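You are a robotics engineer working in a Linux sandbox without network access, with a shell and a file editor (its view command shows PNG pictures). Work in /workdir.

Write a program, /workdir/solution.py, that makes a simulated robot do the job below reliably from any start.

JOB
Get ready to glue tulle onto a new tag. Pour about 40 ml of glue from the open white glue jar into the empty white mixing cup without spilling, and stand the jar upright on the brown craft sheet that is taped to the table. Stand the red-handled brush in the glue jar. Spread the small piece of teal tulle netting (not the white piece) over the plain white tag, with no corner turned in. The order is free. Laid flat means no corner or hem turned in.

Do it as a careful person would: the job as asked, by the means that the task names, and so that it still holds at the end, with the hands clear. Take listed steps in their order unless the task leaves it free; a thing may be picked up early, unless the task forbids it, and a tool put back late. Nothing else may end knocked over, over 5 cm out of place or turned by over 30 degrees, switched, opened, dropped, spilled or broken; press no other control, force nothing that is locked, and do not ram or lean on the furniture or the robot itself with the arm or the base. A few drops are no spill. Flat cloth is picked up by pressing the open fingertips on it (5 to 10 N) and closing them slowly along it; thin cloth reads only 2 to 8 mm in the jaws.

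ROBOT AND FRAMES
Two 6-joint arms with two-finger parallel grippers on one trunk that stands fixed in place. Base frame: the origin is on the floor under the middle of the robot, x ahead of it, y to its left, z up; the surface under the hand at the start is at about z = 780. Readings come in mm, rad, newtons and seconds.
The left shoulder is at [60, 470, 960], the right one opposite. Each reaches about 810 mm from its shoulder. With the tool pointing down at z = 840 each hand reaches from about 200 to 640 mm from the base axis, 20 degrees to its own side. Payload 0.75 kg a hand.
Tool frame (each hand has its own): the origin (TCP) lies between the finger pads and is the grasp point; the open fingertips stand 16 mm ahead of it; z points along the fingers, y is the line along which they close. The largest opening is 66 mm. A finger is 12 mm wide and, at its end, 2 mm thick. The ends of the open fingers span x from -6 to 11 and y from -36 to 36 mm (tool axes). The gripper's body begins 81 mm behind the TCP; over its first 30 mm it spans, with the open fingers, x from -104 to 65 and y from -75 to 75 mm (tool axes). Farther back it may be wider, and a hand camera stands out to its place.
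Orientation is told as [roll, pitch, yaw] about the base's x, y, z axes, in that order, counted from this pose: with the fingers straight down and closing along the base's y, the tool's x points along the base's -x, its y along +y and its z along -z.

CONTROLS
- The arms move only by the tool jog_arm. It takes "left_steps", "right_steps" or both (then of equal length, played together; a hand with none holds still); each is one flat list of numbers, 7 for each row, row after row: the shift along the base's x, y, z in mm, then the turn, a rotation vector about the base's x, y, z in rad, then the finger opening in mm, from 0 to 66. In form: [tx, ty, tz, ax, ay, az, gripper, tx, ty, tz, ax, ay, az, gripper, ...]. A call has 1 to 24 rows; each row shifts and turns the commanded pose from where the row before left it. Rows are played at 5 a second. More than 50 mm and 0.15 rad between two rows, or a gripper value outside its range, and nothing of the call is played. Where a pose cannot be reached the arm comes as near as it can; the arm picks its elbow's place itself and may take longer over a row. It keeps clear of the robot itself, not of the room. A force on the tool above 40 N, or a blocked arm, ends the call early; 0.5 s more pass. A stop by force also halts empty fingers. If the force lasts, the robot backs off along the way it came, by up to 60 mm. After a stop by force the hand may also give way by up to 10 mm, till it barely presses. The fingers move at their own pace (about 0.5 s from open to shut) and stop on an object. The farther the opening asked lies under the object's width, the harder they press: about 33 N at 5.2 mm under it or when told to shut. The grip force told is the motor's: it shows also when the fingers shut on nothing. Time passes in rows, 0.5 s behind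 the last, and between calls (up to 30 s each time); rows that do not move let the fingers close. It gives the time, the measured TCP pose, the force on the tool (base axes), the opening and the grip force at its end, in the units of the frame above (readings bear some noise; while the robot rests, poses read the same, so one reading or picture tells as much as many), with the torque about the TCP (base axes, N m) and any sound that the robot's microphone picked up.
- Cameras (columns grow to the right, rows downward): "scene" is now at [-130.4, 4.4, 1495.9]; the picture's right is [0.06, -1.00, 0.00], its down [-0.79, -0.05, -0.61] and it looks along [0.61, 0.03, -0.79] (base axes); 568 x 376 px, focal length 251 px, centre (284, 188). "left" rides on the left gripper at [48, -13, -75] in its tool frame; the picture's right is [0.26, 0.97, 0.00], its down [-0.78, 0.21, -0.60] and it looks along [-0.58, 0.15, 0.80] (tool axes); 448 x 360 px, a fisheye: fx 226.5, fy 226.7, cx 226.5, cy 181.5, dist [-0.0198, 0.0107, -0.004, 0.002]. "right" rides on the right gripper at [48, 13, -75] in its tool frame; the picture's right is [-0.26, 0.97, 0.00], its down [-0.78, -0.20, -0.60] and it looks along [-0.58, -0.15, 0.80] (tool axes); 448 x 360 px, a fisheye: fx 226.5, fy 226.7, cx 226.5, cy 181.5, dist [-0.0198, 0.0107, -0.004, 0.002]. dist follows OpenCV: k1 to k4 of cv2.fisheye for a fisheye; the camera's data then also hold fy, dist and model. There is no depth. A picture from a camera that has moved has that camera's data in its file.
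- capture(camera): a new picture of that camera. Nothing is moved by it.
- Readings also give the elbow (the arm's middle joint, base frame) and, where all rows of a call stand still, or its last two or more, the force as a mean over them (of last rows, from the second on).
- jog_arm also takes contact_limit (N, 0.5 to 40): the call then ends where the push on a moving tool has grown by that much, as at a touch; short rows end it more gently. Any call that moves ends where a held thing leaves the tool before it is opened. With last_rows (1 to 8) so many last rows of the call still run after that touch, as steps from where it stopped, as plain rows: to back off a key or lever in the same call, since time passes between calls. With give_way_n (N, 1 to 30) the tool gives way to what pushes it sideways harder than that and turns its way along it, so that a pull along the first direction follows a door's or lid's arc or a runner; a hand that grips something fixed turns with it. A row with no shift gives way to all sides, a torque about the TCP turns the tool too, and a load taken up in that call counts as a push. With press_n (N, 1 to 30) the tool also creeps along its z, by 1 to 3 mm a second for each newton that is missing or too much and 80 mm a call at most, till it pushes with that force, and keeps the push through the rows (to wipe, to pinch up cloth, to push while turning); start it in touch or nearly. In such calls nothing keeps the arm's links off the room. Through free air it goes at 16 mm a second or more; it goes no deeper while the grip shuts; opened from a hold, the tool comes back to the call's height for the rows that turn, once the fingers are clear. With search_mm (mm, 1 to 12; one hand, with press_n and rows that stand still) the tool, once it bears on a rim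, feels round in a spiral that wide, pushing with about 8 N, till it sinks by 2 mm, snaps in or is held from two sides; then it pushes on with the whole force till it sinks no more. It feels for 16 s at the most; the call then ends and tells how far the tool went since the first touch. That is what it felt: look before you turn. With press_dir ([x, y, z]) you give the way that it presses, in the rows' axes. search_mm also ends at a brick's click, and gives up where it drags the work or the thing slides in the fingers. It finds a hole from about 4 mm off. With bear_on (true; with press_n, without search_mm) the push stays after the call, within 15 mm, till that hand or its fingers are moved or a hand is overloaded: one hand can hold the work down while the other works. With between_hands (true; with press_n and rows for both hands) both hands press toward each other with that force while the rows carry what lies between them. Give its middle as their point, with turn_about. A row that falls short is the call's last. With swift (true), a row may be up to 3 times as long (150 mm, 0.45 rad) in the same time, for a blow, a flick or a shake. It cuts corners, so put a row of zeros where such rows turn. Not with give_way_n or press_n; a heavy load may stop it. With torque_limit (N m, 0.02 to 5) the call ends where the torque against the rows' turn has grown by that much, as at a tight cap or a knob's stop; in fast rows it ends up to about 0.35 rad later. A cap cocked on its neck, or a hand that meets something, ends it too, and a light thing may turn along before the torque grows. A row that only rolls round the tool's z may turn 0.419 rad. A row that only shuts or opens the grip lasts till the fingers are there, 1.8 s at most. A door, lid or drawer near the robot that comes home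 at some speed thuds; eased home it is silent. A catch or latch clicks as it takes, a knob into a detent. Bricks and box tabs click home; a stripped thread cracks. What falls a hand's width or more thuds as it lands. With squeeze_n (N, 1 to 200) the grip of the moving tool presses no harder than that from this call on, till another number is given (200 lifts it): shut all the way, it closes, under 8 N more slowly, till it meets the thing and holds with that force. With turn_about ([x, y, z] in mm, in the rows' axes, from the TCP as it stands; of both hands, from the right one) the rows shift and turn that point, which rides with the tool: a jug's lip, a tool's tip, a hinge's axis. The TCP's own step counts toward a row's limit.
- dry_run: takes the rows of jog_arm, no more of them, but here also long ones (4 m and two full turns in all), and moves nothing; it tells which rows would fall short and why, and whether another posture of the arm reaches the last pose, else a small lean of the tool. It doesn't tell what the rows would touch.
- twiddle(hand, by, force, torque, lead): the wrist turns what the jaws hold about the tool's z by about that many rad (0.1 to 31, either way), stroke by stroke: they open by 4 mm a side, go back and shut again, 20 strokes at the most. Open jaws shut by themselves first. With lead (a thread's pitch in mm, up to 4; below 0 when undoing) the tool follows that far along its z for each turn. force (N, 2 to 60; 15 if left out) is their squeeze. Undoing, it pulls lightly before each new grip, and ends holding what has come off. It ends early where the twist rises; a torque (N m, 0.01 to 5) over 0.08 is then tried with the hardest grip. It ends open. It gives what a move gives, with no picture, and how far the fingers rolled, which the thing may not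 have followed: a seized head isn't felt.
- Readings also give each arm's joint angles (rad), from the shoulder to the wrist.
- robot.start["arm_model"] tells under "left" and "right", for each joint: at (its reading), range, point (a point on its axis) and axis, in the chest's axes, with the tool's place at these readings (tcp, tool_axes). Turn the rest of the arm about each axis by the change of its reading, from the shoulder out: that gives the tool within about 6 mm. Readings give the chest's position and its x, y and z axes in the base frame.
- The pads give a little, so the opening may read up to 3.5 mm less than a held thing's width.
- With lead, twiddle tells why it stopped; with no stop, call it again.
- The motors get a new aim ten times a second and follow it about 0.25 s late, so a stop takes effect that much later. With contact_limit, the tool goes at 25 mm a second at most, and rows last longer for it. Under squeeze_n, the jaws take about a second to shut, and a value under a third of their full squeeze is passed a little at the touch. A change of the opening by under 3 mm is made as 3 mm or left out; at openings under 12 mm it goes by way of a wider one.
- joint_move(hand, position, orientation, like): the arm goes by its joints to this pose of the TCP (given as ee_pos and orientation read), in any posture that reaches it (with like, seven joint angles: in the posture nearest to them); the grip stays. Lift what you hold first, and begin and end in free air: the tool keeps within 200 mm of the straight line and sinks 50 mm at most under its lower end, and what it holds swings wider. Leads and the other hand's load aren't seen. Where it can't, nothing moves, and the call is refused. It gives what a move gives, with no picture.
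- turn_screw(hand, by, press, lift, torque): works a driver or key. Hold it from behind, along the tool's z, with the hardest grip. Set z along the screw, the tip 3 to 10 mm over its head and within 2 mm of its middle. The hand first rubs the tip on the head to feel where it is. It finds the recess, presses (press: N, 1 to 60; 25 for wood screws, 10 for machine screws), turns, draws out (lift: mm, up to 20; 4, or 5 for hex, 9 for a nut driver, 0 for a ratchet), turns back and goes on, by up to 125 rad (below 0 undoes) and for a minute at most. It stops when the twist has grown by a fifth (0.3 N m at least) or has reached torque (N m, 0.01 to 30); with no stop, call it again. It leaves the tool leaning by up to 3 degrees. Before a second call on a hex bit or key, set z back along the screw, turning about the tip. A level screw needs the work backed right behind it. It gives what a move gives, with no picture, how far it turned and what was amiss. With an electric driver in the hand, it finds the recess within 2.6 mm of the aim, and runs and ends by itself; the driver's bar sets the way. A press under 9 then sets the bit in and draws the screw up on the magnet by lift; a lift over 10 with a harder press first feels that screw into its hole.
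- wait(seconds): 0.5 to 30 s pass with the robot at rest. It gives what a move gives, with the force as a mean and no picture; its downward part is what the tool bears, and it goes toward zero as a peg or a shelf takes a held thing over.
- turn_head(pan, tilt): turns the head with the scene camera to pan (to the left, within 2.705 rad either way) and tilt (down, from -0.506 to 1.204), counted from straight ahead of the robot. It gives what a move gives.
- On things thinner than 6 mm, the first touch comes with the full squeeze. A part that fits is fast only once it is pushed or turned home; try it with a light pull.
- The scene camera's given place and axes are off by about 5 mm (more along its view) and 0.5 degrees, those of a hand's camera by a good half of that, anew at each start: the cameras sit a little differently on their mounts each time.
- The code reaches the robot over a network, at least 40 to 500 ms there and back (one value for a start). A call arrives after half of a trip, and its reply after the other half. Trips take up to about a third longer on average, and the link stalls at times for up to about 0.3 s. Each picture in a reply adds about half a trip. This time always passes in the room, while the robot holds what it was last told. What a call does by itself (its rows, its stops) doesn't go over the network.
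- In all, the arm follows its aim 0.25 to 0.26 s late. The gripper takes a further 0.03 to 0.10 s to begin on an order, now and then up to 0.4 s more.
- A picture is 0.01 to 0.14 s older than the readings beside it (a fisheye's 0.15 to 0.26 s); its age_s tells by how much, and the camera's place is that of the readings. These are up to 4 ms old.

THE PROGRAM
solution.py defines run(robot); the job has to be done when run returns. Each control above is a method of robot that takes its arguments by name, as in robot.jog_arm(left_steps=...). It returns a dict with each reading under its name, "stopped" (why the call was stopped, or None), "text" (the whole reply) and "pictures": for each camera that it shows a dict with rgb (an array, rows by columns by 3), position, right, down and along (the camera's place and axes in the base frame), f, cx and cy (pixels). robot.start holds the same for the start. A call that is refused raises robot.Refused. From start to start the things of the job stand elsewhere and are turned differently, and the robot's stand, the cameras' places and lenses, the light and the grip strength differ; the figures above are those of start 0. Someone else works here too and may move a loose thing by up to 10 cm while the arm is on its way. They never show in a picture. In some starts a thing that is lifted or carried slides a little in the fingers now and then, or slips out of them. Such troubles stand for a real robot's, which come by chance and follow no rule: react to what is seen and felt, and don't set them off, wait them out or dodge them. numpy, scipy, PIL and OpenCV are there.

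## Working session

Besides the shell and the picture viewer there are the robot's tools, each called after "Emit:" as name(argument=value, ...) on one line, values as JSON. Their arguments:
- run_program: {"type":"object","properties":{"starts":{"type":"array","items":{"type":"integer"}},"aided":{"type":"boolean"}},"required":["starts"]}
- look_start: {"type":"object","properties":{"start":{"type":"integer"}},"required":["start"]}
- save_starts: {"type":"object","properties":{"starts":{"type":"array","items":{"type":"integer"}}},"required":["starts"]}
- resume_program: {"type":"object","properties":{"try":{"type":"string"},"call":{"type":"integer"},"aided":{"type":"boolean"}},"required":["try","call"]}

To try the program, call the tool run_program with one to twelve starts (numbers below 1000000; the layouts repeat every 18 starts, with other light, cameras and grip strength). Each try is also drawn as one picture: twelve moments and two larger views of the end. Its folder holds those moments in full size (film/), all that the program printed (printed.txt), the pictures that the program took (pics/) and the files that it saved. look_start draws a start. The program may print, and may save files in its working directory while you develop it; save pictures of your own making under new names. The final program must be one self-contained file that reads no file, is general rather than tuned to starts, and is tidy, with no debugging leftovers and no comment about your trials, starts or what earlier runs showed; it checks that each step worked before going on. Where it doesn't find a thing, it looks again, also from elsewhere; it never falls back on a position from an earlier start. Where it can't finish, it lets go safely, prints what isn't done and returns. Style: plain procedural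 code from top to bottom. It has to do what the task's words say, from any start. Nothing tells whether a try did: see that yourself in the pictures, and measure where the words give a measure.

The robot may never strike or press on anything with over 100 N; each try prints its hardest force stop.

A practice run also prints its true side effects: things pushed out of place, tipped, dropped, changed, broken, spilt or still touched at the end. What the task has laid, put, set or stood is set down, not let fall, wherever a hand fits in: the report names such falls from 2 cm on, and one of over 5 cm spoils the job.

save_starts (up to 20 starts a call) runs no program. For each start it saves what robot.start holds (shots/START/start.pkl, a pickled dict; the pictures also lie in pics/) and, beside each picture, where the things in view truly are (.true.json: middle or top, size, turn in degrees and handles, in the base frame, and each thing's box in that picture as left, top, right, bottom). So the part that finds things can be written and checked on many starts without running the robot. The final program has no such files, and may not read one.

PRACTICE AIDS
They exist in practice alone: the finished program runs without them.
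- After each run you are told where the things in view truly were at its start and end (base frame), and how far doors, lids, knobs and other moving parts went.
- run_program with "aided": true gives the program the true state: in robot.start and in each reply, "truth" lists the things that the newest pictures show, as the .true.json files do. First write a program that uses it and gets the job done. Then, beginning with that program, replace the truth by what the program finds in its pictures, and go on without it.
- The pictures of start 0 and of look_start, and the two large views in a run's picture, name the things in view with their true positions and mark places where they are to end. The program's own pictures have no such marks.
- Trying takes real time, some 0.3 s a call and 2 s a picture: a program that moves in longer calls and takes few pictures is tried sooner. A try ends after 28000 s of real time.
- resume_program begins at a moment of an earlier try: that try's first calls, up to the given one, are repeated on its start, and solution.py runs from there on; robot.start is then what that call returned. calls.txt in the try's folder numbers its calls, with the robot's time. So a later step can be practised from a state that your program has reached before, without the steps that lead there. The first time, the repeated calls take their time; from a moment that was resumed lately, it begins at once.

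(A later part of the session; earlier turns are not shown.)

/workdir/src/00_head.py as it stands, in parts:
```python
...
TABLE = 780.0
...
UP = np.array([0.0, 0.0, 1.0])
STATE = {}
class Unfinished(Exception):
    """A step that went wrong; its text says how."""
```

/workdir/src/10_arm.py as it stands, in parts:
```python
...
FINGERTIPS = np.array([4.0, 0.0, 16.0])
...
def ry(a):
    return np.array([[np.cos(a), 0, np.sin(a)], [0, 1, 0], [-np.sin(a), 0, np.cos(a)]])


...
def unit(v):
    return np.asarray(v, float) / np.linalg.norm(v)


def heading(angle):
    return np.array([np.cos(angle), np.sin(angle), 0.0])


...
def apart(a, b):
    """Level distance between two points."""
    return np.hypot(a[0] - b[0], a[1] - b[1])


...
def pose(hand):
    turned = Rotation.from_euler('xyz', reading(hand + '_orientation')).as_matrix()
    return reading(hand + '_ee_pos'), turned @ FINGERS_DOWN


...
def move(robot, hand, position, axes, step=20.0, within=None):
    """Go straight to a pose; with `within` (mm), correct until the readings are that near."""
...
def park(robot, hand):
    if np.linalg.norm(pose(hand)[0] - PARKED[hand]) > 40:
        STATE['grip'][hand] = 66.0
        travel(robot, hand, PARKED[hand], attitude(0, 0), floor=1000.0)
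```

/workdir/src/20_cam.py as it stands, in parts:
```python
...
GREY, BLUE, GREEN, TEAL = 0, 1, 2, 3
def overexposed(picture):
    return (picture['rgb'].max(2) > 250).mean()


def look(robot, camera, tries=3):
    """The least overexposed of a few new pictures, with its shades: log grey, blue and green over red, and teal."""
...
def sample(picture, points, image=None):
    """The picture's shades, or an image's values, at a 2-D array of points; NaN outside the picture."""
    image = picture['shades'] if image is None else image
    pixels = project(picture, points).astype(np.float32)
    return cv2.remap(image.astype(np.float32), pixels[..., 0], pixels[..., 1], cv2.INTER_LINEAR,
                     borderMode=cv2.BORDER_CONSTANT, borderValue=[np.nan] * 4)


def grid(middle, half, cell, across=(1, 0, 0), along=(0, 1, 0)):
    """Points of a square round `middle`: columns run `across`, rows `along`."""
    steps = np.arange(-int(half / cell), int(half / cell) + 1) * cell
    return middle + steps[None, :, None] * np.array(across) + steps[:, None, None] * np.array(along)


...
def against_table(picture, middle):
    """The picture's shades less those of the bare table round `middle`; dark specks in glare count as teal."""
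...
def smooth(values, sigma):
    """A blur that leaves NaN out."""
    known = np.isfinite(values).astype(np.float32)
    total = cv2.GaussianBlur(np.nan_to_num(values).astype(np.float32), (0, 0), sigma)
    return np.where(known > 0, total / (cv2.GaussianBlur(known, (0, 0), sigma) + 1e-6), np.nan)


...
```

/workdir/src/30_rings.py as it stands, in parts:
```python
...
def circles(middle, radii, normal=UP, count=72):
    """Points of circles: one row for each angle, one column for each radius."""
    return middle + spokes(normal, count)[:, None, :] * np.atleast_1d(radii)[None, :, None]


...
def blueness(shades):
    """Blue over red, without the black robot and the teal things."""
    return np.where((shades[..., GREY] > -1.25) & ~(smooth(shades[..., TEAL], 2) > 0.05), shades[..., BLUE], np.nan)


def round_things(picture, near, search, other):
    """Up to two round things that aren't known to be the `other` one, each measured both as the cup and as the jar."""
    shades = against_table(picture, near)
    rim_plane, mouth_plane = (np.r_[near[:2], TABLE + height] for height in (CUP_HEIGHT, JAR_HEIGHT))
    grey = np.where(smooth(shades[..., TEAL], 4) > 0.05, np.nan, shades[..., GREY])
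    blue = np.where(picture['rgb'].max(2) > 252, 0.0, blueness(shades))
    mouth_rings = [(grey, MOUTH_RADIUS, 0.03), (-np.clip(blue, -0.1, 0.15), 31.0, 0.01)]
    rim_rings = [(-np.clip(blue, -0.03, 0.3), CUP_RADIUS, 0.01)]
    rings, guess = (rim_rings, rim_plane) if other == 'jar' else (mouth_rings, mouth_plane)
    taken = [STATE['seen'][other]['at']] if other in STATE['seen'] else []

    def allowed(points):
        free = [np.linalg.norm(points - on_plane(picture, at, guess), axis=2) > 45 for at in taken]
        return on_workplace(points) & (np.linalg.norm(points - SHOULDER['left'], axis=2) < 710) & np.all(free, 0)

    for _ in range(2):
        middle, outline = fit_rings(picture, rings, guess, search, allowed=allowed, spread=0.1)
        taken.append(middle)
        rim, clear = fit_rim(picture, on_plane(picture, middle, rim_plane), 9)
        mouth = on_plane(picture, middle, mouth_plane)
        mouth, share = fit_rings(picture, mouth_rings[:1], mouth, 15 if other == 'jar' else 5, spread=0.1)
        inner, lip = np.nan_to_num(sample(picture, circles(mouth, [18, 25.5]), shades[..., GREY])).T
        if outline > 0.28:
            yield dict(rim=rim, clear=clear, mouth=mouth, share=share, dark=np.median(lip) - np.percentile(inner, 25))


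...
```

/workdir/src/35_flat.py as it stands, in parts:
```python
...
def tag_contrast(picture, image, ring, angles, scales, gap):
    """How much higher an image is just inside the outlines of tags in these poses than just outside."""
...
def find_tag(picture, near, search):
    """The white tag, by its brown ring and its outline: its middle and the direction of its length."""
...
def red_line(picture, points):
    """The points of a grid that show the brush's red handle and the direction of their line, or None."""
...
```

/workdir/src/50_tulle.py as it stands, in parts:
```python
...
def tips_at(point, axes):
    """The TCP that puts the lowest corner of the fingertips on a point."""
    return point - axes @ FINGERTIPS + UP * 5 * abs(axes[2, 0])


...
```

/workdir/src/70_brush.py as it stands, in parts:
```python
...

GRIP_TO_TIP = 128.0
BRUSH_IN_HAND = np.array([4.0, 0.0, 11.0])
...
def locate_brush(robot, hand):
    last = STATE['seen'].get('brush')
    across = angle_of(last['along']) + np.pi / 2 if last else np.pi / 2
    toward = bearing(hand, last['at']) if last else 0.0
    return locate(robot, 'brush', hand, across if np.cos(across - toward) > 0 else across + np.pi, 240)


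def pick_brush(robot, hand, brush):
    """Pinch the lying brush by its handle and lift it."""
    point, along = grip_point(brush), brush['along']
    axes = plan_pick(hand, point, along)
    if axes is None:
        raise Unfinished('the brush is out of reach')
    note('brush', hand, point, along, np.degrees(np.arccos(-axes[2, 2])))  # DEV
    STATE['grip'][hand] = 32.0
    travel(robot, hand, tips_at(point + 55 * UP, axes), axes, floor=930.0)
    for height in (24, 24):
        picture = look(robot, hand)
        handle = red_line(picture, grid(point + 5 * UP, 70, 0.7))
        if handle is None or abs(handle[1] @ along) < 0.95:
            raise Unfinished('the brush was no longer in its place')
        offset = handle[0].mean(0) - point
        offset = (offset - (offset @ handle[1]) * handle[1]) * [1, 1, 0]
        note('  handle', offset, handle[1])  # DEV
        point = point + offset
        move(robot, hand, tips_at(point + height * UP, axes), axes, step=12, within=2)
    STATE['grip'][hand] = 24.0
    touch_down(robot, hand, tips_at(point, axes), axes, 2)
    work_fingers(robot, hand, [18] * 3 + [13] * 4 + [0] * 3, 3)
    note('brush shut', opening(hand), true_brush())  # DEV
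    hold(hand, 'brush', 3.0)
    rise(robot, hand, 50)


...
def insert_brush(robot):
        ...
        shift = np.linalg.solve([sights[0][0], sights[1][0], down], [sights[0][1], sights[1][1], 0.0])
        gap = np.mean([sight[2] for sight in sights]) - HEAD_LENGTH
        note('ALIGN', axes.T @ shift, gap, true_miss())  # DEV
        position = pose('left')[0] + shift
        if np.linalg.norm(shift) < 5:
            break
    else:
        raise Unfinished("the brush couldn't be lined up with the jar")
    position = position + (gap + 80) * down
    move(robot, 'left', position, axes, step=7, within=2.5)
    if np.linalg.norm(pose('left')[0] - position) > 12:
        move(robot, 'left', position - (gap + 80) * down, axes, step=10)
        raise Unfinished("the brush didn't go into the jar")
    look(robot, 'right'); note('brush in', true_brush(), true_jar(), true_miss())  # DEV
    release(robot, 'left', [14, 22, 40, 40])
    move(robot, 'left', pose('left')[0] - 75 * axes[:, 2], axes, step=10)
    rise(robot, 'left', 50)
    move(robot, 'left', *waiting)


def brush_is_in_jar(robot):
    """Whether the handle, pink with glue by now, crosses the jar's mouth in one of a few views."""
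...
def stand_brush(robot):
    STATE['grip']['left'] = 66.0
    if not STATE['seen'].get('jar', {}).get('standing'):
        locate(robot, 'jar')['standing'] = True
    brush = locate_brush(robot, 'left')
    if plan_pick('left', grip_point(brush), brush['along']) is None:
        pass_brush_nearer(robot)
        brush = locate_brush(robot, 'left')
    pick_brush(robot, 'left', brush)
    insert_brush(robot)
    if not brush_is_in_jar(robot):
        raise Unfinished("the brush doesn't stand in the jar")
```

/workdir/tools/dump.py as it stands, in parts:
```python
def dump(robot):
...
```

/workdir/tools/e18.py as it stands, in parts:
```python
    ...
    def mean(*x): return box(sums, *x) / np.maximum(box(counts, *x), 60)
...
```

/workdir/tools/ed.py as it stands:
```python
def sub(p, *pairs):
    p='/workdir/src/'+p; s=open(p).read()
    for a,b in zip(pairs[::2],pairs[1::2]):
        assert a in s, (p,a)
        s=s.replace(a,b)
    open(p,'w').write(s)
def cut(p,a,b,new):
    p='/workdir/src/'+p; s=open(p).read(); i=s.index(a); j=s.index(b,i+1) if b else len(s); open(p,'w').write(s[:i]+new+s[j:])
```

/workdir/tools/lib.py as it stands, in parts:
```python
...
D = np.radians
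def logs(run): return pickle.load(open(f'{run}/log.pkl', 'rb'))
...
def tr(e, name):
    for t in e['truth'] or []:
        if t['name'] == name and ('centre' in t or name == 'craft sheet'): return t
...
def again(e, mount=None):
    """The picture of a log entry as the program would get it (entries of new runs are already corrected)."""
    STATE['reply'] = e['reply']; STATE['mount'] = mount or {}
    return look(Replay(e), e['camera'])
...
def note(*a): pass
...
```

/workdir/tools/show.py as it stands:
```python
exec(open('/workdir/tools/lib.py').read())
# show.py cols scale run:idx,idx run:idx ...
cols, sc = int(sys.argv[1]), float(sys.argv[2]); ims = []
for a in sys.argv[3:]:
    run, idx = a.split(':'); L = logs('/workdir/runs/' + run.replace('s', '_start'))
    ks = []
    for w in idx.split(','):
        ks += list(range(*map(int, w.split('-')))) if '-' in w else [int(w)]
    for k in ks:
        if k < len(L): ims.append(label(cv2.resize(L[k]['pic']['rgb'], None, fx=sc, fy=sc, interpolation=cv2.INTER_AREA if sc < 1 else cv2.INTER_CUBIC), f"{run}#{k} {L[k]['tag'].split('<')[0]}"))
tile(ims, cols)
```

Emit:
run_program(starts=[91,94,97,98,99,100,103,104], aided=true)

```text
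start 91: the program ran to its end; ended at 702 s after 410 calls; force stops 1, the hardest at 40 N; side effects: none; picture: runs/028_start91/film.png
truly, at the start (base frame, mm): glue jar middle [459.0, 446.0, 822.0], turned -43.0 degrees; mixing cup middle [308.0, 271.0, 805.0], turned -146.0 degrees; craft sheet top [690.0, 70.0, 780.0], turned -90.0 degrees; glue brush middle [288.0, -55.0, 785.0], turned -90.0 degrees; tulle piece middle [440.0, -51.0, 783.0], its own corners [[400.0, -20.0, 780.0], [411.0, -92.0, 781.0], [480.0, -84.0, 781.0], [468.0, -9.0, 782.0]], 99% lying open; white chipboard tag top [448.0, 129.0, 781.0], turned -145.0 degrees; white chipboard tag middle [448.0, 129.0, 781.0], turned -145.0 degrees
truly, at the end (base frame, mm): glue jar middle [584.0, 188.0, 823.0], turned -45.0 degrees; mixing cup middle [308.0, 271.0, 805.0], turned -146.0 degrees; craft sheet top [690.0, 70.0, 780.0], turned -90.0 degrees; glue brush middle [284.0, -43.0, 785.0], turned -91.0 degrees; tulle piece middle [479.0, 79.0, 785.0], its own corners [[474.0, 129.0, 788.0], [430.0, 72.0, 781.0], [484.0, 28.0, 781.0], [529.0, 88.0, 784.0]], 96% lying open; white chipboard tag top [448.0, 129.0, 781.0], turned -145.0 degrees; heat tool middle [597.0, -479.0, 805.0], turned -65.0 degrees; grey chipboard tag middle [600.0, 630.0, 781.0], turned -88.0 degrees; brown chipboard tag middle [600.0, 430.0, 781.0], turned -87.0 degrees
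truly, parts that move: heat tool switch slides from 0 (shut) to 10 (open) mm: 0 at the start, 0 to 0 on the way, 0 at the end; embosser lever turns from -28 (shut) to 0 (open) degrees: -28 at the start, -28 to -28 on the way, -28 at the end
Not done: spread the tulle over the tag (the tulle is out of reach).
The cup holds about 39 ml of glue.
Not done: stand the brush in the jar (the brush was not found).

start 94: the program ran to its end; ended at 606 s after 354 calls; force stops 0; side effects: none; picture: runs/028_start94/film.png
truly, at the start (base frame, mm): glue jar middle [504.0, 298.0, 822.0], turned 94.0 degrees; mixing cup middle [361.0, 402.0, 805.0], turned -118.0 degrees; craft sheet top [740.0, 70.0, 780.0], turned -90.0 degrees; glue brush middle [338.0, -55.0, 785.0], turned -90.0 degrees; tulle piece middle [490.0, -51.0, 783.0], its own corners [[450.0, -20.0, 780.0], [461.0, -92.0, 781.0], [530.0, -84.0, 781.0], [518.0, -9.0, 782.0]], 99% lying open; white chipboard tag top [472.0, 180.0, 781.0], turned 93.0 degrees; heat tool middle [647.0, -479.0, 805.0], turned -65.0 degrees; white chipboard tag middle [472.0, 180.0, 781.0], turned 93.0 degrees; sponge middle [765.0, -480.0, 796.0]
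truly, at the end (base frame, mm): glue jar middle [635.0, 166.0, 823.0], turned 71.0 degrees; mixing cup middle [329.0, 425.0, 805.0], turned -126.0 degrees; craft sheet top [740.0, 70.0, 780.0], turned -90.0 degrees; glue brush middle [643.0, 149.0, 865.0], turned 27.0 degrees; tulle piece middle [497.0, 185.0, 785.0], its own corners [[461.0, 150.0, 785.0], [536.0, 151.0, 784.0], [534.0, 220.0, 783.0], [457.0, 216.0, 788.0]], 94% lying open; white chipboard tag top [472.0, 180.0, 781.0], turned 93.0 degrees; heat tool middle [647.0, -479.0, 805.0], turned -65.0 degrees
The cup holds about 43 ml of glue.

start 97: the program ran to its end; ended at 499 s after 276 calls; force stops 0; side effects: none; picture: runs/028_start97/film.png
truly, at the start (base frame, mm): glue jar middle [437.0, 342.0, 822.0], turned 111.0 degrees; mixing cup middle [314.0, 261.0, 805.0], turned -131.0 degrees; craft sheet top [690.0, 70.0, 780.0], turned -90.0 degrees; glue brush middle [288.0, -55.0, 785.0], turned -90.0 degrees; tulle piece middle [440.0, -51.0, 783.0], its own corners [[400.0, -20.0, 780.0], [411.0, -92.0, 781.0], [480.0, -84.0, 781.0], [468.0, -9.0, 782.0]], 99% lying open; white chipboard tag top [464.0, 196.0, 782.0], turned -22.0 degrees; white chipboard tag middle [464.0, 196.0, 781.0], turned -22.0 degrees
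truly, at the end (base frame, mm): glue jar middle [538.0, 250.0, 823.0], turned 118.0 degrees; mixing cup middle [314.0, 261.0, 805.0], turned -131.0 degrees; craft sheet top [690.0, 70.0, 780.0], turned -90.0 degrees; glue brush middle [548.0, 233.0, 865.0], turned 28.0 degrees; tulle piece middle [463.0, 201.0, 786.0], its own corners [[435.0, 242.0, 792.0], [423.0, 170.0, 782.0], [492.0, 158.0, 782.0], [495.0, 232.0, 797.0]], 94% lying open; white chipboard tag top [464.0, 197.0, 782.0], turned -22.0 degrees; heat tool middle [597.0, -479.0, 805.0], turned -65.0 degrees; grey chipboard tag middle [600.0, 630.0, 781.0], turned -88.0 degrees; brown chipboard tag middle [600.0, 430.0, 781.0], turned -87.0 degrees
truly, parts that move: heat tool switch slides from 0 (shut) to 10 (open) mm: 0 at the start, 0 to 0 on the way, 0 at the end
The cup holds about 38 ml of glue.

start 98: the program ran to its end; ended at 763 s after 403 calls; force stops 0; side effects: none; picture: runs/028_start98/film.png
truly, at the start (base frame, mm): glue jar middle [487.0, 345.0, 822.0], turned 70.0 degrees; mixing cup middle [320.0, 322.0, 805.0], turned -117.0 degrees; craft sheet top [740.0, 120.0, 780.0], turned -90.0 degrees; glue brush middle [338.0, -5.0, 785.0], turned -90.0 degrees; tulle piece middle [490.0, -1.0, 783.0], its own corners [[450.0, 30.0, 780.0], [461.0, -42.0, 781.0], [530.0, -34.0, 781.0], [518.0, 41.0, 782.0]], 99% lying open; white chipboard tag top [419.0, 120.0, 781.0], turned -44.0 degrees; white chipboard tag middle [419.0, 120.0, 781.0], turned -44.0 degrees
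truly, at the end (base frame, mm): glue jar middle [631.0, 228.0, 823.0], turned 87.0 degrees; mixing cup middle [320.0, 322.0, 805.0], turned -117.0 degrees; craft sheet top [740.0, 120.0, 780.0], turned -90.0 degrees; glue brush middle [639.0, 211.0, 865.0], turned 31.0 degrees; tulle piece middle [465.0, 150.0, 785.0], its own corners [[414.0, 158.0, 788.0], [459.0, 100.0, 781.0], [516.0, 141.0, 781.0], [464.0, 197.0, 795.0]], 100% lying open; white chipboard tag top [419.0, 120.0, 781.0], turned -44.0 degrees; heat tool middle [647.0, -429.0, 805.0], turned -65.0 degrees
truly, parts that move: heat tool switch slides from 0 (shut) to 10 (open) mm: 0 at the start, 0 to 0 on the way, 0 at the end
Not done: spread the tulle over the tag (the tag was not found).
The cup holds about 38 ml of glue.

start 99: the program ran to its end; ended at 684 s after 387 calls; force stops 0; side effects: none; picture: runs/028_start99/film.png
truly, at the start (base frame, mm): glue jar middle [499.0, 396.0, 822.0], turned -91.0 degrees; mixing cup middle [348.0, 353.0, 805.0], turned -27.0 degrees; craft sheet top [740.0, 70.0, 780.0], turned -90.0 degrees; glue brush middle [338.0, -55.0, 785.0], turned -90.0 degrees; tulle piece middle [490.0, -51.0, 783.0], its own corners [[450.0, -20.0, 780.0], [461.0, -92.0, 781.0], [530.0, -84.0, 781.0], [518.0, -9.0, 782.0]], 99% lying open; white chipboard tag top [455.0, 140.0, 781.0], turned -141.0 degrees; white chipboard tag middle [455.0, 140.0, 781.0], turned -141.0 degrees
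truly, at the end (base frame, mm): glue jar middle [645.0, 172.0, 823.0], turned -85.0 degrees; mixing cup middle [348.0, 353.0, 805.0], turned -27.0 degrees; craft sheet top [740.0, 70.0, 780.0], turned -90.0 degrees; glue brush middle [653.0, 156.0, 865.0], turned 31.0 degrees; tulle piece middle [461.0, 143.0, 788.0], its own corners [[418.0, 149.0, 800.0], [459.0, 107.0, 806.0], [501.0, 126.0, 804.0], [469.0, 192.0, 782.0]], 81% lying open; white chipboard tag top [458.0, 148.0, 781.0], turned -137.0 degrees; heat tool middle [647.0, -479.0, 805.0], turned -65.0 degrees
truly, parts that move: embosser lever turns from -28 (shut) to 0 (open) degrees: -28 at the start, -28 to -28 on the way, -28 at the end; heat tool switch slides from 0 (shut) to 10 (open) mm: 0 at the start, 0 to 0 on the way, 0 at the end
The cup holds about 45 ml of glue.

start 100: the program ran to its end; ended at 595 s after 297 calls; force stops 0; side effects: none; picture: runs/028_start100/film.png
truly, at the start (base frame, mm): glue jar middle [419.0, 249.0, 822.0], turned 84.0 degrees; mixing cup middle [309.0, 356.0, 805.0], turned -153.0 degrees; craft sheet top [690.0, 70.0, 780.0], turned -90.0 degrees; glue brush middle [288.0, -55.0, 785.0], turned -90.0 degrees; tulle piece middle [440.0, -51.0, 783.0], its own corners [[400.0, -20.0, 780.0], [411.0, -92.0, 781.0], [480.0, -84.0, 781.0], [468.0, -9.0, 782.0]], 99% lying open; white chipboard tag top [433.0, 109.0, 781.0], turned 47.0 degrees; white chipboard tag middle [433.0, 109.0, 781.0], turned 47.0 degrees
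truly, at the end (base frame, mm): glue jar middle [590.0, 175.0, 823.0], turned 68.0 degrees; mixing cup middle [304.0, 360.0, 805.0], turned -156.0 degrees; craft sheet top [690.0, 70.0, 780.0], turned -90.0 degrees; glue brush middle [594.0, 157.0, 866.0], turned 25.0 degrees; tulle piece middle [427.0, 107.0, 785.0], its own corners [[377.0, 105.0, 783.0], [429.0, 61.0, 783.0], [478.0, 107.0, 782.0], [421.0, 158.0, 786.0]], 96% lying open; white chipboard tag top [433.0, 109.0, 781.0], turned 47.0 degrees; heat tool middle [597.0, -479.0, 805.0], turned -65.0 degrees; grey chipboard tag middle [600.0, 630.0, 781.0], turned -88.0 degrees; brown chipboard tag middle [600.0, 430.0, 781.0], turned -87.0 degrees
The cup holds about 37 ml of glue.

start 103: the program ran to its end; ended at 483 s after 233 calls; force stops 1, the hardest at 40 N; side effects: none; picture: runs/028_start103/film.png
truly, at the start (base frame, mm): glue jar middle [421.0, 244.0, 822.0], turned -7.0 degrees; mixing cup middle [284.0, 288.0, 805.0], turned 35.0 degrees; craft sheet top [690.0, 70.0, 780.0], turned -90.0 degrees; glue brush middle [288.0, -55.0, 785.0], turned -90.0 degrees; tulle piece middle [440.0, -51.0, 783.0], its own corners [[400.0, -20.0, 780.0], [411.0, -92.0, 781.0], [480.0, -84.0, 781.0], [468.0, -9.0, 782.0]], 99% lying open; white chipboard tag top [343.0, 151.0, 781.0], turned 95.0 degrees; heat tool middle [597.0, -479.0, 805.0], turned -65.0 degrees; white chipboard tag middle [343.0, 151.0, 781.0], turned 95.0 degrees; sponge middle [715.0, -480.0, 796.0]; brown chipboard tag middle [600.0, 430.0, 781.0], turned -87.0 degrees; tulle piece middle [638.0, 291.0, 783.0], its own corners [[575.0, 336.0, 781.0], [578.0, 239.0, 781.0], [700.0, 238.0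, 781.0], [697.0, 345.0, 782.0]], 92% lying open; paper towel middle [639.0, -199.0, 782.0], its own corners [[611.0, -116.0, 782.0], [561.0, -238.0, 781.0], [668.0, -282.0, 780.0], [718.0, -160.0, 781.0]], 100% lying open
truly, at the end (base frame, mm): glue jar middle [530.0, 222.0, 823.0], turned 13.0 degrees; mixing cup middle [284.0, 288.0, 805.0], turned 35.0 degrees; craft sheet top [690.0, 70.0, 780.0], turned -90.0 degrees; glue brush middle [538.0, 204.0, 865.0], turned 21.0 degrees; tulle piece middle [331.0, 163.0, 786.0], its own corners [[299.0, 123.0, 787.0], [371.0, 134.0, 782.0], [362.0, 203.0, 782.0], [290.0, 185.0, 798.0]], 96% lying open; white chipboard tag top [343.0, 151.0, 781.0], turned 95.0 degrees; heat tool middle [597.0, -479.0, 805.0], turned -65.0 degrees; grey chipboard tag middle [600.0, 630.0, 781.0], turned -88.0 degrees; brown chipboard tag middle [600.0, 430.0, 781.0], turned -87.0 degrees
The cup holds about 40 ml of glue.

start 104: the program ran to its end; ended at 672 s after 419 calls; force stops 0; side effects: none; picture: runs/028_start104/film.png
truly, at the start (base frame, mm): glue jar middle [463.0, 307.0, 822.0], turned -150.0 degrees; mixing cup middle [425.0, 441.0, 805.0], turned 167.0 degrees; craft sheet top [690.0, 70.0, 780.0], turned -90.0 degrees; glue brush middle [288.0, -55.0, 785.0], turned -90.0 degrees; tulle piece middle [440.0, -51.0, 783.0], its own corners [[400.0, -20.0, 780.0], [411.0, -92.0, 781.0], [480.0, -84.0, 781.0], [468.0, -9.0, 782.0]], 99% lying open; white chipboard tag top [330.0, 206.0, 781.0], turned 110.0 degrees; white chipboard tag middle [330.0, 206.0, 781.0], turned 110.0 degrees
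truly, at the end (base frame, mm): glue jar middle [586.0, 158.0, 823.0], turned -172.0 degrees; mixing cup middle [425.0, 441.0, 805.0], turned 167.0 degrees; craft sheet top [690.0, 70.0, 780.0], turned -90.0 degrees; glue brush middle [280.0, -48.0, 785.0], turned -90.0 degrees; tulle piece middle [337.0, 202.0, 784.0], its own corners [[289.0, 220.0, 783.0], [319.0, 156.0, 781.0], [384.0, 181.0, 783.0], [351.0, 251.0, 784.0]], 98% lying open; white chipboard tag top [330.0, 206.0, 781.0], turned 110.0 degrees; heat tool middle [597.0, -479.0, 805.0], turned -65.0 degrees; grey chipboard tag middle [600.0, 630.0, 781.0], turned -88.0 degrees; brown chipboard tag middle [600.0, 430.0, 781.0], turned -87.0 degrees
truly, parts that move: embosser lever turns from -28 (shut) to 0 (open) degrees: -28 at the start, -28 to -28 on the way, -28 at the end
The cup holds about 44 ml of glue.
Not done: stand the brush in the jar (the brush was not found).
```

```bash
cd /workdir; for s in 91 104; do echo "== $s"; grep -E "TROUBLE|STOPPED|FALSE|OVER|plan|PINCH|slid|brush" runs/028_start$s/dev.txt | grep -v "brush None" | cut -c1-170 | head -36; done
```

```text
== 91
20s#5   survey brush [270.8 -48.9 759.8] (1.00, 1.00) err[-17.2 6.1]
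30s#6 FALSE tag [32.1 -53.8 0.00]
33s#7 OVER 75.8 -103.2 0.94 T[440.0 -51.0 783.0] cz [0, 1, 1, 2] top 9.0 open 0.99 off[142.9 -109.8]
33s#7 plan 39.5 [-0.15 0.99 0.00] 12.0 [0.64 0.77 0.00] 4880.0 T[440.0 -51.0 783.0] cz [0, 1, 1, 2] top 9.0 open 0.99
72s#12 PINCH 1.30 12.8 lean 16.0 T[439.0 -43.0 784.0] cz [8, 0, 0, 6] top 14.0 open 0.88
89s#13 OVER 127.3 -55.3 0.93 T[479.0 79.0 785.0] cz [8, 1, 1, 4] top 13.0 open 0.96 off[58.7 -3.3]
102s#15 TROUBLE Unfinished("the tulle doesn't lie over the tag")
126s#21 FALSE tulle [-32.0 -28.8 0.00]
126s#21 OVER 142.4 247.5 0.92 T[479.0 79.0 785.0] cz [8, 1, 1, 4] top 13.0 open 0.96 off[58.7 -3.3]
126s#21 TROUBLE Unfinished('the tulle is out of reach')
134s#23 OVER 185.4 230.2 0.94 T[479.0 79.0 785.0] cz [8, 1, 1, 4] top 13.0 open 0.96 off[58.7 -3.3]
134s#23 TROUBLE Unfinished('the tulle is out of reach')
149s#27 OVER 183.4 228.4 0.91 T[479.0 79.0 785.0] cz [8, 1, 1, 4] top 13.0 open 0.96 off[58.7 -3.3]
149s#27 TROUBLE Unfinished('the tulle is out of reach')
158s#29 OVER 188.7 226.5 0.93 T[479.0 79.0 785.0] cz [8, 1, 1, 4] top 13.0 open 0.96 off[58.7 -3.3]
158s#29 TROUBLE Unfinished('the tulle is out of reach')
172s#33 OVER 184.8 227.6 0.92 T[479.0 79.0 785.0] cz [8, 1, 1, 4] top 13.0 open 0.96 off[58.7 -3.3]
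172s#33 TROUBLE Unfinished('the tulle is out of reach')
181s#35 OVER 178.4 228.0 0.92 T[479.0 79.0 785.0] cz [8, 1, 1, 4] top 13.0 open 0.96 off[58.7 -3.3]
181s#35 TROUBLE Unfinished('the tulle is out of reach')
202s#39 FALSE jar [-34.2 -39.6 0.00]
207s#40 TROUBLE Unfinished('the jar was no longer in its place')
218s#42 FALSE cup [1.74 35.4 0.00]
244s#50 TROUBLE Unfinished('the cup was no longer in its place')
340s#70 TROUBLE Unfinished('FAKE slide')
439s#87   notice brush ([269.5 -42.3 778.8], 1.00) err[-18.5 12.7]
439s#87 FALSE brush [55.3 44.6 0.00]
439s#87 brush left [314.3 2.26 780.0] [1.00 0.01 0.00] 0.00
456s#89 brush shut 8.6 B[288.0 -51.0 785.0] tilt 91 z [775.0, 795.0]
495s#93 STOPPED left stopped in row 1 (left hand): the force on the tool passed its limit at 40 N (the readings are from after the stop); the commanded pose is now the me
501s#93 TROUBLE Unfinished("the brush didn't go into the jar")
573s#108 TROUBLE Unfinished('the brush was not found')
614s#123 TROUBLE Unfinished('the brush was not found')
656s#138 TROUBLE Unfinished('the brush was not found')
697s#153 TROUBLE Unfinished('the brush was not found')
== 104
21s#5   survey brush [265.3 -76.6 775.6] (1.00, 1.00) err[-22.7 -21.6]
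31s#6 FALSE tag [-2.75 -65.1 0.00]
35s#7 OVER -28.6 218.9 1.02 T[440.0 -51.0 783.0] cz [0, 1, 1, 2] top 9.0 open 0.99 off[-15.5 279.1]
55s#9   slid [-9.1 33.8 0.00] T[431.0 -18.0 783.0] cz [0, 0, 1, 3] top 9.0 open 1.0
65s#10 plan 19.6 [-0.23 0.97 0.00] 0.00 [-0.40 0.92 0.00] 5366.0 T[431.0 -18.0 783.0] cz [0, 0, 1, 3] top 9.0 open 1.0
88s#14 PINCH 0.00 8.1 lean 0.00 T[431.0 -14.0 783.0] cz [4, 0, 1, 3] top 10.0 open 0.98
88s#14 TROUBLE Unfinished('the fingers missed the tulle')
104s#17 OVER -6.1 246.6 1.01 T[434.0 -17.0 783.0] cz [1, 1, 1, 3] top 10.0 open 1.0 off[-21.5 245.1]
104s#17 plan 7.9 [-0.27 0.96 0.00] 0.00 [-0.40 0.92 0.00] 5274.0 T[434.0 -17.0 783.0] cz [1, 1, 1, 3] top 10.0 open 1.0
129s#21 PINCH 0.80 9.4 lean 2.50 T[437.0 -16.0 783.0] cz [7, 1, 1, 10] top 10.0 open 0.97
154s#22 OVER -6.1 6.6 0.97 T[337.0 202.0 784.0] cz [3, 1, 3, 4] top 11.0 open 0.98 off[-5.2 6.2]
176s#26 FALSE jar [-46.0 2.76 0.00]
183s#27 TROUBLE Unfinished('the jar was no longer in its place')
193s#29 FALSE cup [-80.7 31.6 0.00]
220s#36 TROUBLE Unfinished('the cup was no longer in its place')
318s#57 TROUBLE Unfinished('FAKE slide')
408s#74   notice brush ([254.9 -61.2 783.3], 1.00) err[-33.1 -6.2]
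408s#74 FALSE brush [69.8 32.0 0.00]
408s#74 brush left [314.2 -29.6 780.0] [1.00 0.04 0.00] 0.00
426s#76 brush shut 8.4 B[288.0 -53.0 785.0] tilt 91 z [778.0, 793.0]
464s#78 TROUBLE Unfinished("the brush didn't go into the jar")
536s#93 TROUBLE Unfinished('the brush was not found')
580s#108 TROUBLE Unfinished('the brush was not found')
624s#123 TROUBLE Unfinished('the brush was not found')
667s#138 TROUBLE Unfinished('the brush was not found')
```

```bash
cd /workdir && sed -n '/^89s#13/,/^126s#21/p' runs/028_start91/dev.txt | cut -c1-120; grep -E "TROUBLE|FALSE|OVER|PINCH|notice tag \(" runs/028_start98/dev.txt | cut -c1-150 | head -14; python3 tools/show.py 4 0.8 028s91:13-16,19,20,94,95 028s98:13-16 028s104:79
```

```text
89s#13   notice tag ([610.3 39.2 779.8], 0.38) err[162.3 -89.8]
89s#13   notice tulle ([479.8 86.6 782.0], 1.03) err[0.79 7.6]
89s#13 OVER 127.3 -55.3 0.93 T[479.0 79.0 785.0] cz [8, 1, 1, 4] top 13.0 open 0.96 off[58.7 -3.3]
98s#14   notice tag None 
98s#14   notice tulle ([482.7 87.7 782.0], 1.04) err[3.7 8.7]
102s#15   notice tag None 
102s#15   notice tulle ([480.8 85.1 782.0], 1.03) err[1.83 6.1]
102s#15 TROUBLE Unfinished("the tulle doesn't lie over the tag")
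110s#16   notice tag ([741.8 -33.8 781.3], 0.34) err[293.8 -162.8]
113s#17   notice tag None 
116s#18   notice tag None 
118s#19   notice tag ([655.2 -143.0 785.3], 0.49) err[207.2 -272.0]
122s#20   notice tag ([613.1 -171.5 776.8], 0.42) err[165.1 -300.5]
126s#21   notice tulle ([479.3 89.7 782.0], 1.03) err[0.35 10.7]
32s#6   notice tag ([416.6 122.8 781.4], 0.70) err[-2.43 2.77]
32s#6 FALSE tag [41.3 27.3 0.00]
36s#7 OVER -94.1 -117.3 0.98 T[490.0 -1.00 783.0] cz [0, 1, 1, 2] top 9.0 open 0.99 off[-37.7 -135.1]
58s#10 PINCH 1.30 10.2 lean 12.0 T[490.0 6.0 785.0] cz [7, 0, 0, 26] top 26.0 open 0.88
79s#11   notice tag ([418.1 118.7 783.9], 0.68) err[-0.89 -1.29]
79s#11 OVER 53.7 -12.6 0.96 T[465.0 150.0 785.0] cz [8, 1, 1, 15] top 15.0 open 1.0 off[53.5 -12.2]
92s#13   notice tag ([419.2 120.4 780.8], 0.39) err[0.19 0.39]
92s#13 OVER 53.7 -12.2 0.96 T[465.0 150.0 785.0] cz [8, 1, 1, 15] top 15.0 open 1.0 off[53.5 -12.2]
92s#13 TROUBLE Unfinished("the tulle doesn't lie over the tag")
149s#28 TROUBLE Unfinished('the tag was not found')
203s#43 TROUBLE Unfinished('the tag was not found')
257s#58 TROUBLE Unfinished('the tag was not found')
311s#73 TROUBLE Unfinished('the tag was not found')
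365s#88 TROUBLE Unfinished('the tag was not found')
```

View /workdir/view/a.png

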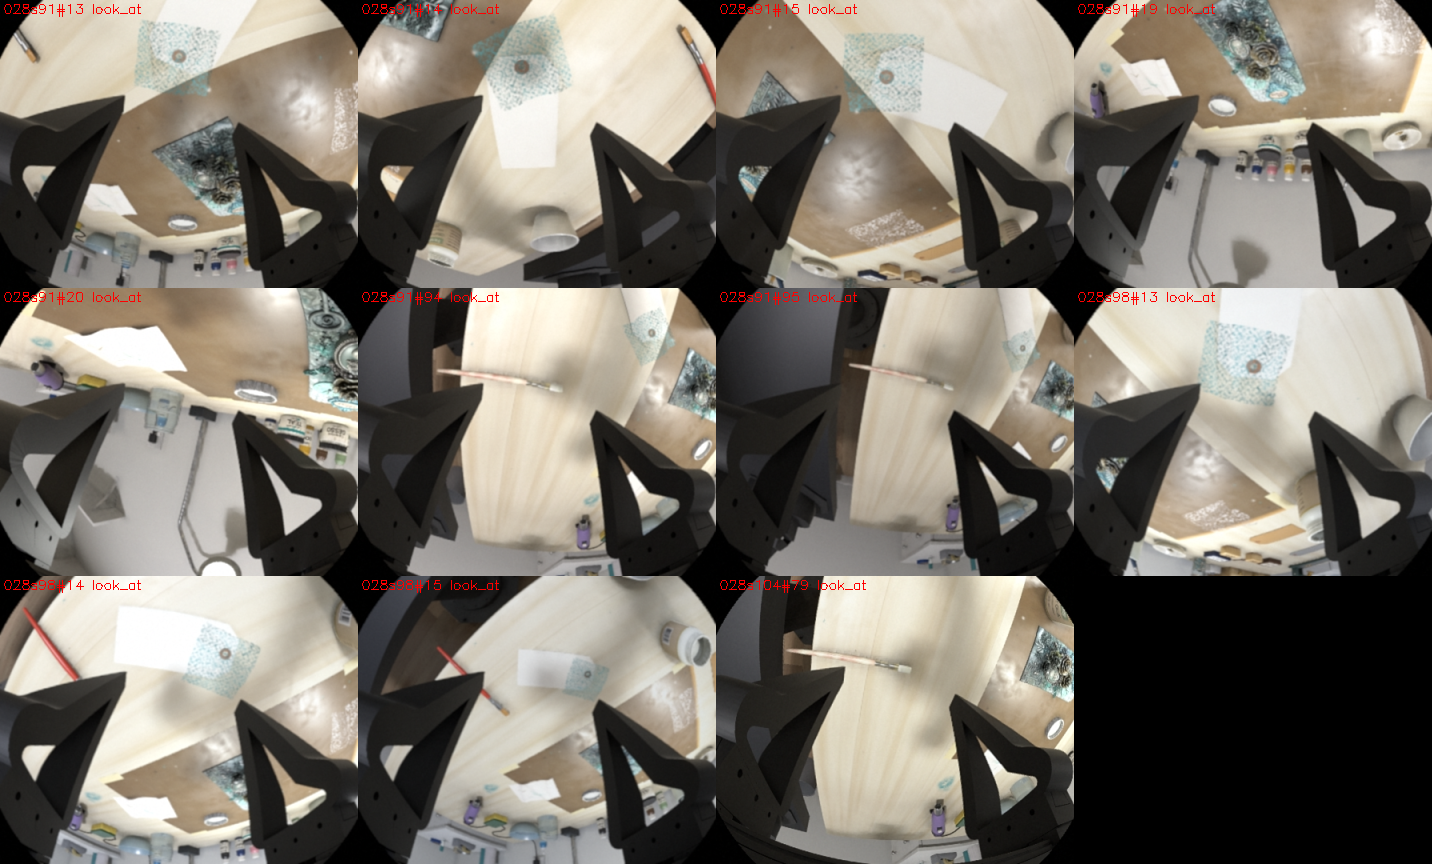

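```bash
cd /workdir && cat > /tmp/t3.py <<'EOF'
exec(open('/workdir/tools/lib.py').read())
import re
rows=[]
for d in sorted(glob.glob('/workdir/runs/02[678]_start*')):
    L=logs(d); out=[]
    for i,e in enumerate(L):
        if not e['tag'].startswith('pick_brush'): continue
        pic=again(e); pos,ax=pose(e['camera']); point=np.r_[(pos+ax@FINGERTIPS)[:2],TABLE]
        along=unit(ax[:,0]*[1,1,0])
        h=red_line(pic,grid(point+5*UP,120,0.8))
        if h is None: out.append('None'); continue
        end=np.percentile((h[0]-point)@along,99.7)
        t=tr(e,'glue brush'); te=(np.array(t['centre'])-point)@along+92.5-50
        out.append(f"{e['camera'][0]} {end:.0f}/{te:.0f}")
    al=[re.search(r'\] (\S+) miss',l).group(1) for l in open(d+'/dev.txt') if 'ALIGN' in l]
    rows.append(f"{d[-11:]} {' '.join(out)} gap {al[-1:]}")
print('\n'.join(rows))
EOF
python3 /tmp/t3.py
```

```text
026_start54 l 73/77 l 73/75 gap ['56.3']
026_start57 l 70/74 l 70/74 gap ['41.1']
026_start58 l 78/85 l 72/83 gap ['30.2']
026_start61 l 78/75 l 73/76 gap ['31.1']
026_start62 l 70/84 l 65/82 gap ['22.1']
026_start63 l 76/83 l 71/84 gap ['19.2']
026_start64 l 70/79 l 66/76 gap ['22.2']
026_start65 l 69/81 l 70/80 gap ['23.0']
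026_start66 l 61/88 l 62/83 gap ['15.4']
026_start67 l 69/92 l 64/90 gap ['14.3']
026_start68 l 69/90 l 66/86 gap ['20.8']
026_start69 l 75/76 l 71/75 gap ['37.0']
027_start70 l 72/71 l 65/67 gap ['60.4']
027_start71 l 69/75 l 63/74 gap ['34.2']
027_start72 l 70/77 l 68/74 gap ['50.3']
027_start73 l 75/71 l 71/71 gap ['33.0']
027_start74 l 69/82 l 65/82 gap ['21.5']
027_start75 l 70/76 l 67/74 gap ['40.6']
027_start77 l 72/78 l 67/76 gap ['33.6']
027_start78 l 68/81 l 63/79 gap ['23.5']
027_start81 l 74/84 l 71/85 gap ['20.0']
027_start83 l 66/79 l 66/79 gap ['25.0']
027_start84 l 68/82 l 66/84 gap ['14.5']
027_start87 l 74/77 l 70/76 gap ['32.1']
28_start100 l 15/11 l 68/80 l 65/77 gap ['19.2']
28_start103 l 17/26 l 19/25 gap ['80.2']
28_start104 l 12/16 l 11/16 gap ['88.8']
028_start91 l 23/17 l 19/16 gap ['92.6']
028_start94 l -3/6 l 66/86 l 63/85 gap ['25.8']
028_start97 l 23/21 l 22/20 gap ['85.3']
028_start98 l 45/46 l 43/44 gap ['63.9']
028_start99 l 49/50 l 47/47 gap ['51.5']
```

```bash
cd /workdir && cat > /tmp/p4.py <<'EOF'
exec(open('/workdir/tools/ed.py').read())
sub('70_brush.py',
"GRIP_TO_TIP = 128.0", "GRIP_TO_TIP, GRIP_TO_FERRULE = 128.0, 70.0",
"""    for height in (24, 24):
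        picture = look(robot, hand)
        handle = red_line(picture, grid(point + 5 * UP, 70, 0.7))
        if handle is None or abs(handle[1] @ along) < 0.95:
            raise Unfinished('the brush was no longer in its place')
        offset = handle[0].mean(0) - point
        offset = (offset - (offset @ handle[1]) * handle[1]) * [1, 1, 0]
        note('  handle', offset, handle[1])  # DEV
        point = point + offset
        move(robot, hand, tips_at(point + height * UP, axes), axes, step=12, within=2)
""","""    for _ in range(2):
        point = handle_under(look(robot, hand), point, along)
        move(robot, hand, tips_at(point + 24 * UP, axes), axes, step=12, within=2)
""",
'''def pick_brush(robot, hand, brush):
''','''def handle_under(picture, point, along):
    """The point of the handle next to the planned grip, in a picture from just above it."""
    handle = red_line(picture, grid(point + 5 * UP, 110, 0.7))
    if handle is not None:
        offsets, direction = handle[0] - point, handle[1]
        aside = offsets.mean(0) - (offsets.mean(0) @ direction) * direction
        note('  handle', aside, direction, np.percentile(offsets @ along, 99.7))  # DEV
        if abs(direction @ along) > 0.95 and abs(np.percentile(offsets @ along, 99.7) - GRIP_TO_FERRULE) < 22:
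            return point + aside * [1, 1, 0]
    raise Unfinished('the brush was no longer in its place')


def pick_brush(robot, hand, brush):
''',
"""    position = position + (gap + 80) * down
    move(robot, 'left', position, axes, step=7, within=2.5)
    if np.linalg.norm(pose('left')[0] - position) > 12:
        move(robot, 'left', position - (gap + 80) * down, axes, step=10)
        raise Unfinished("the brush didn't go into the jar")
""","""    STATE['seen']['brush']['over jar'] = True
    move(robot, 'left', position + (gap + 80) * down, axes, step=7, within=2.5)
    if (pose('left')[0] - position) @ down < gap + 45:
        move(robot, 'left', position, axes, step=10)
        raise Unfinished("the brush didn't go into the jar")
""",
"""    brush = locate_brush(robot, 'left')
    if plan_pick""", """    if STATE['seen'].get('brush', {}).get('over jar') and brush_is_in_jar(robot):
        return
    park(robot, 'right')
    brush = locate_brush(robot, 'left')
    if plan_pick""")
EOF
python3 /tmp/p4.py; cat > /tmp/t4.py <<'EOF'
exec(open('/workdir/tools/lib.py').read())
from multiprocessing import Pool
def job(d):
    L=logs(d); res=[]
    t=next(tr(x,'white chipboard tag') for x in L if tr(x,'white chipboard tag')); c=np.array(t['centre'],float)
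    for i,e in enumerate(L):
        if e['camera']!='left' or not e['tag'].startswith('look_at'): continue
        if not any(k in e['tag'] for k in ('survey','check_tulle','spread_tulle')): continue
        if i>34: break
        pic=again(e); pos,ax=pose('left'); sight=(ax@ry(-D(12)))[:,2]; near=pic['position']+sight*(TABLE-pic['position'][2])/sight[2]
        s=230 if 'survey' in e['tag'] else 40 if 'check' in e['tag'] else 170
        f=find_tag(pic,near,s); tt=tr(e,'white chipboard tag'); c=np.array(tt['centre'],float) if tt else c
        res.append((d[-11:],i,e['tag'].split('<')[1],apart(near,c),f and (round(apart(f['at'],c)),round(float(f['score']),2),np.round(f['at'][:2]).tolist())))
    return res
if __name__=='__main__':
    R=sum(Pool(8).map(job,sorted(glob.glob('/workdir/runs/02[578]_start*'))),[])
    pickle.dump(R,open('/tmp/tag_%s.pkl'%sys.argv[1],'wb'))
    for kind in ('survey','locate','check_tulle'):
        r=[x for x in R if x[2]==kind and x[3]<(60 if kind!='survey' else 150)]
        print(kind,len(r),'found',sum(1 for x in r if x[4] and x[4][0]<35),'min score',sorted(x[4][1] for x in r if x[4] and x[4][0]<35)[:5],'missed',[x[:2] for x in r if not x[4]][:12] if kind!='survey' else '')
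    print('false',[(x[0],x[1],x[4]) for x in R if x[4] and x[4][0]>=35])
EOF
nproc; time python3 /tmp/t4.py old
```

```text
2
survey 58 found 48 min score [0.31, 0.31, 0.32, 0.42, 0.43] missed 
locate 26 found 26 min score [0.58, 0.73, 0.75, 0.75, 0.75] missed []
check_tulle 34 found 27 min score [0.39, 0.57, 0.57, 0.64, 0.67] missed [('027_start84', 14), ('027_start84', 15), ('28_start100', 29), ('028_start91', 14), ('028_start91', 15), ('028_start98', 11), ('028_start98', 12)]
false [('025_start42', 1, (428, 0.32, [673.0, 384.0])), ('027_start70', 1, (373, 0.38, [654.0, 321.0])), ('027_start70', 7, (407, 0.29, [619.0, -182.0])), ('027_start73', 0, (322, 0.32, [632.0, 393.0])), ('027_start74', 7, (208, 0.41, [326.0, -92.0])), ('027_start87', 7, (357, 0.28, [632.0, -233.0])), ('28_start104', 1, (400, 0.31, [687.0, 386.0])), ('28_start104', 4, (499, 0.48, [658.0, -170.0])), ('028_start91', 13, (181, 0.38, [607.0, 42.0]))]
real	0m8.965s
user	0m16.231s
sys	0m1.319s
```

```bash
cd /workdir && python3 tools/show.py 4 0.8 027s84:14-17 028s100:29 027s74:7 027s70:7 028s104:4 && cat > /tmp/t5.py <<'EOF'
exec(open('/workdir/tools/lib.py').read())
for run,ks in (('027_start84',(14,15,16)),('028_start100',(29,)),('028_start91',(14,15)),('028_start98',(11,12,13,14,15)),('027_start87',(11,)),('027_start71',(13,))):
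    L=logs('/workdir/runs/'+run)
    for k in ks:
        e=L[k]; pic=again(e); t=tr(e,'white chipboard tag'); c=np.array(t['centre'],float); a=D(t['yaw']+90)
        shades=against_table(pic,c); raw=np.where(shades[...,GREY]>-1.0,shades[...,BLUE],np.nan); blue=np.where(shades[...,GREY]>-1.0,blueness(shades),np.nan)
        ring=c+55*heading(a); P=grid(ring,25,1.5); out=[]
        for im in (blue,raw,np.where(shades[...,GREY]>-1.0,shades[...,GREEN],np.nan)):
            flat=sample(pic,P,im); spot=np.nan_to_num(smooth(flat,7)-smooth(flat,2.5)); p=P.reshape(-1,3)[spot.argmax()]; out+=[round(float(spot.max()),3)]
            if im is raw: q=p
        angs=a+D(np.arange(-6,7,1.))
        print(run[-3:],k,'over',round(overexposed(pic),2),'spot',out,'contrast',[round(float(tag_contrast(pic,im,q,angs,1.0,g).max()),2) for im in (blue,raw) for g in (5,2)],'light',round(float(tag_contrast(pic,shades[...,GREY],q,angs,1.0,8.0).max()),2),'ring',round(float(np.median(sample(pic,circles(q,[4,5,6]),shades[...,GREEN]))),3))
EOF
python3 /tmp/t5.py
```

```text
t84 14 over 0.28 spot [0.199, 0.201, 0.123] contrast [0.66, 0.68, 0.68, 0.71] light 0.15 ring -0.225
t84 15 over 0.12 spot [0.207, 0.21, 0.122] contrast [0.69, 0.6, 0.71, 0.63] light 0.33 ring nan
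t84 16 over 0.22 spot [0.219, 0.22, 0.128] contrast [0.81, 0.79, 0.82, 0.82] light 0.52 ring -0.225
100 29 over 0.0 spot [0.185, 0.187, 0.111] contrast [0.73, 0.65, 0.76, 0.69] light 0.59 ring nan
t91 14 over 0.02 spot [0.089, 0.089, 0.054] contrast [0.73, 0.68, 0.76, 0.69] light 0.69 ring 0.025
t91 15 over 0.0 spot [0.06, 0.062, 0.035] contrast [0.68, 0.65, 0.68, 0.67] light 0.74 ring 0.022
t98 11 over 0.01 spot [0.086, 0.089, 0.054] contrast [0.71, 0.69, 0.71, 0.69] light 0.64 ring -0.031
t98 12 over 0.0 spot [0.06, 0.053, 0.034] contrast [0.15, 0.06, 0.16, 0.07] light 0.34 ring 0.005
t98 13 over 0.01 spot [0.09, 0.092, 0.058] contrast [0.37, 0.38, 0.37, 0.38] light 0.34 ring -0.02
t98 14 over 0.08 spot [0.073, 0.074, 0.045] contrast [0.69, 0.69, 0.69, 0.69] light 0.7 ring -0.01
t98 15 over 0.0 spot [0.022, 0.034, 0.017] contrast [0.06, 0.06, 0.08, 0.07] light -0.27 ring 0.032
t87 11 over 0.02 spot [0.208, 0.208, 0.12] contrast [0.82, 0.83, 0.84, 0.86] light 0.78 ring -0.25
t71 13 over 0.06 spot [0.16, 0.16, 0.095] contrast [0.82, 0.74, 0.82, 0.72] light 0.87 ring -0.166
```

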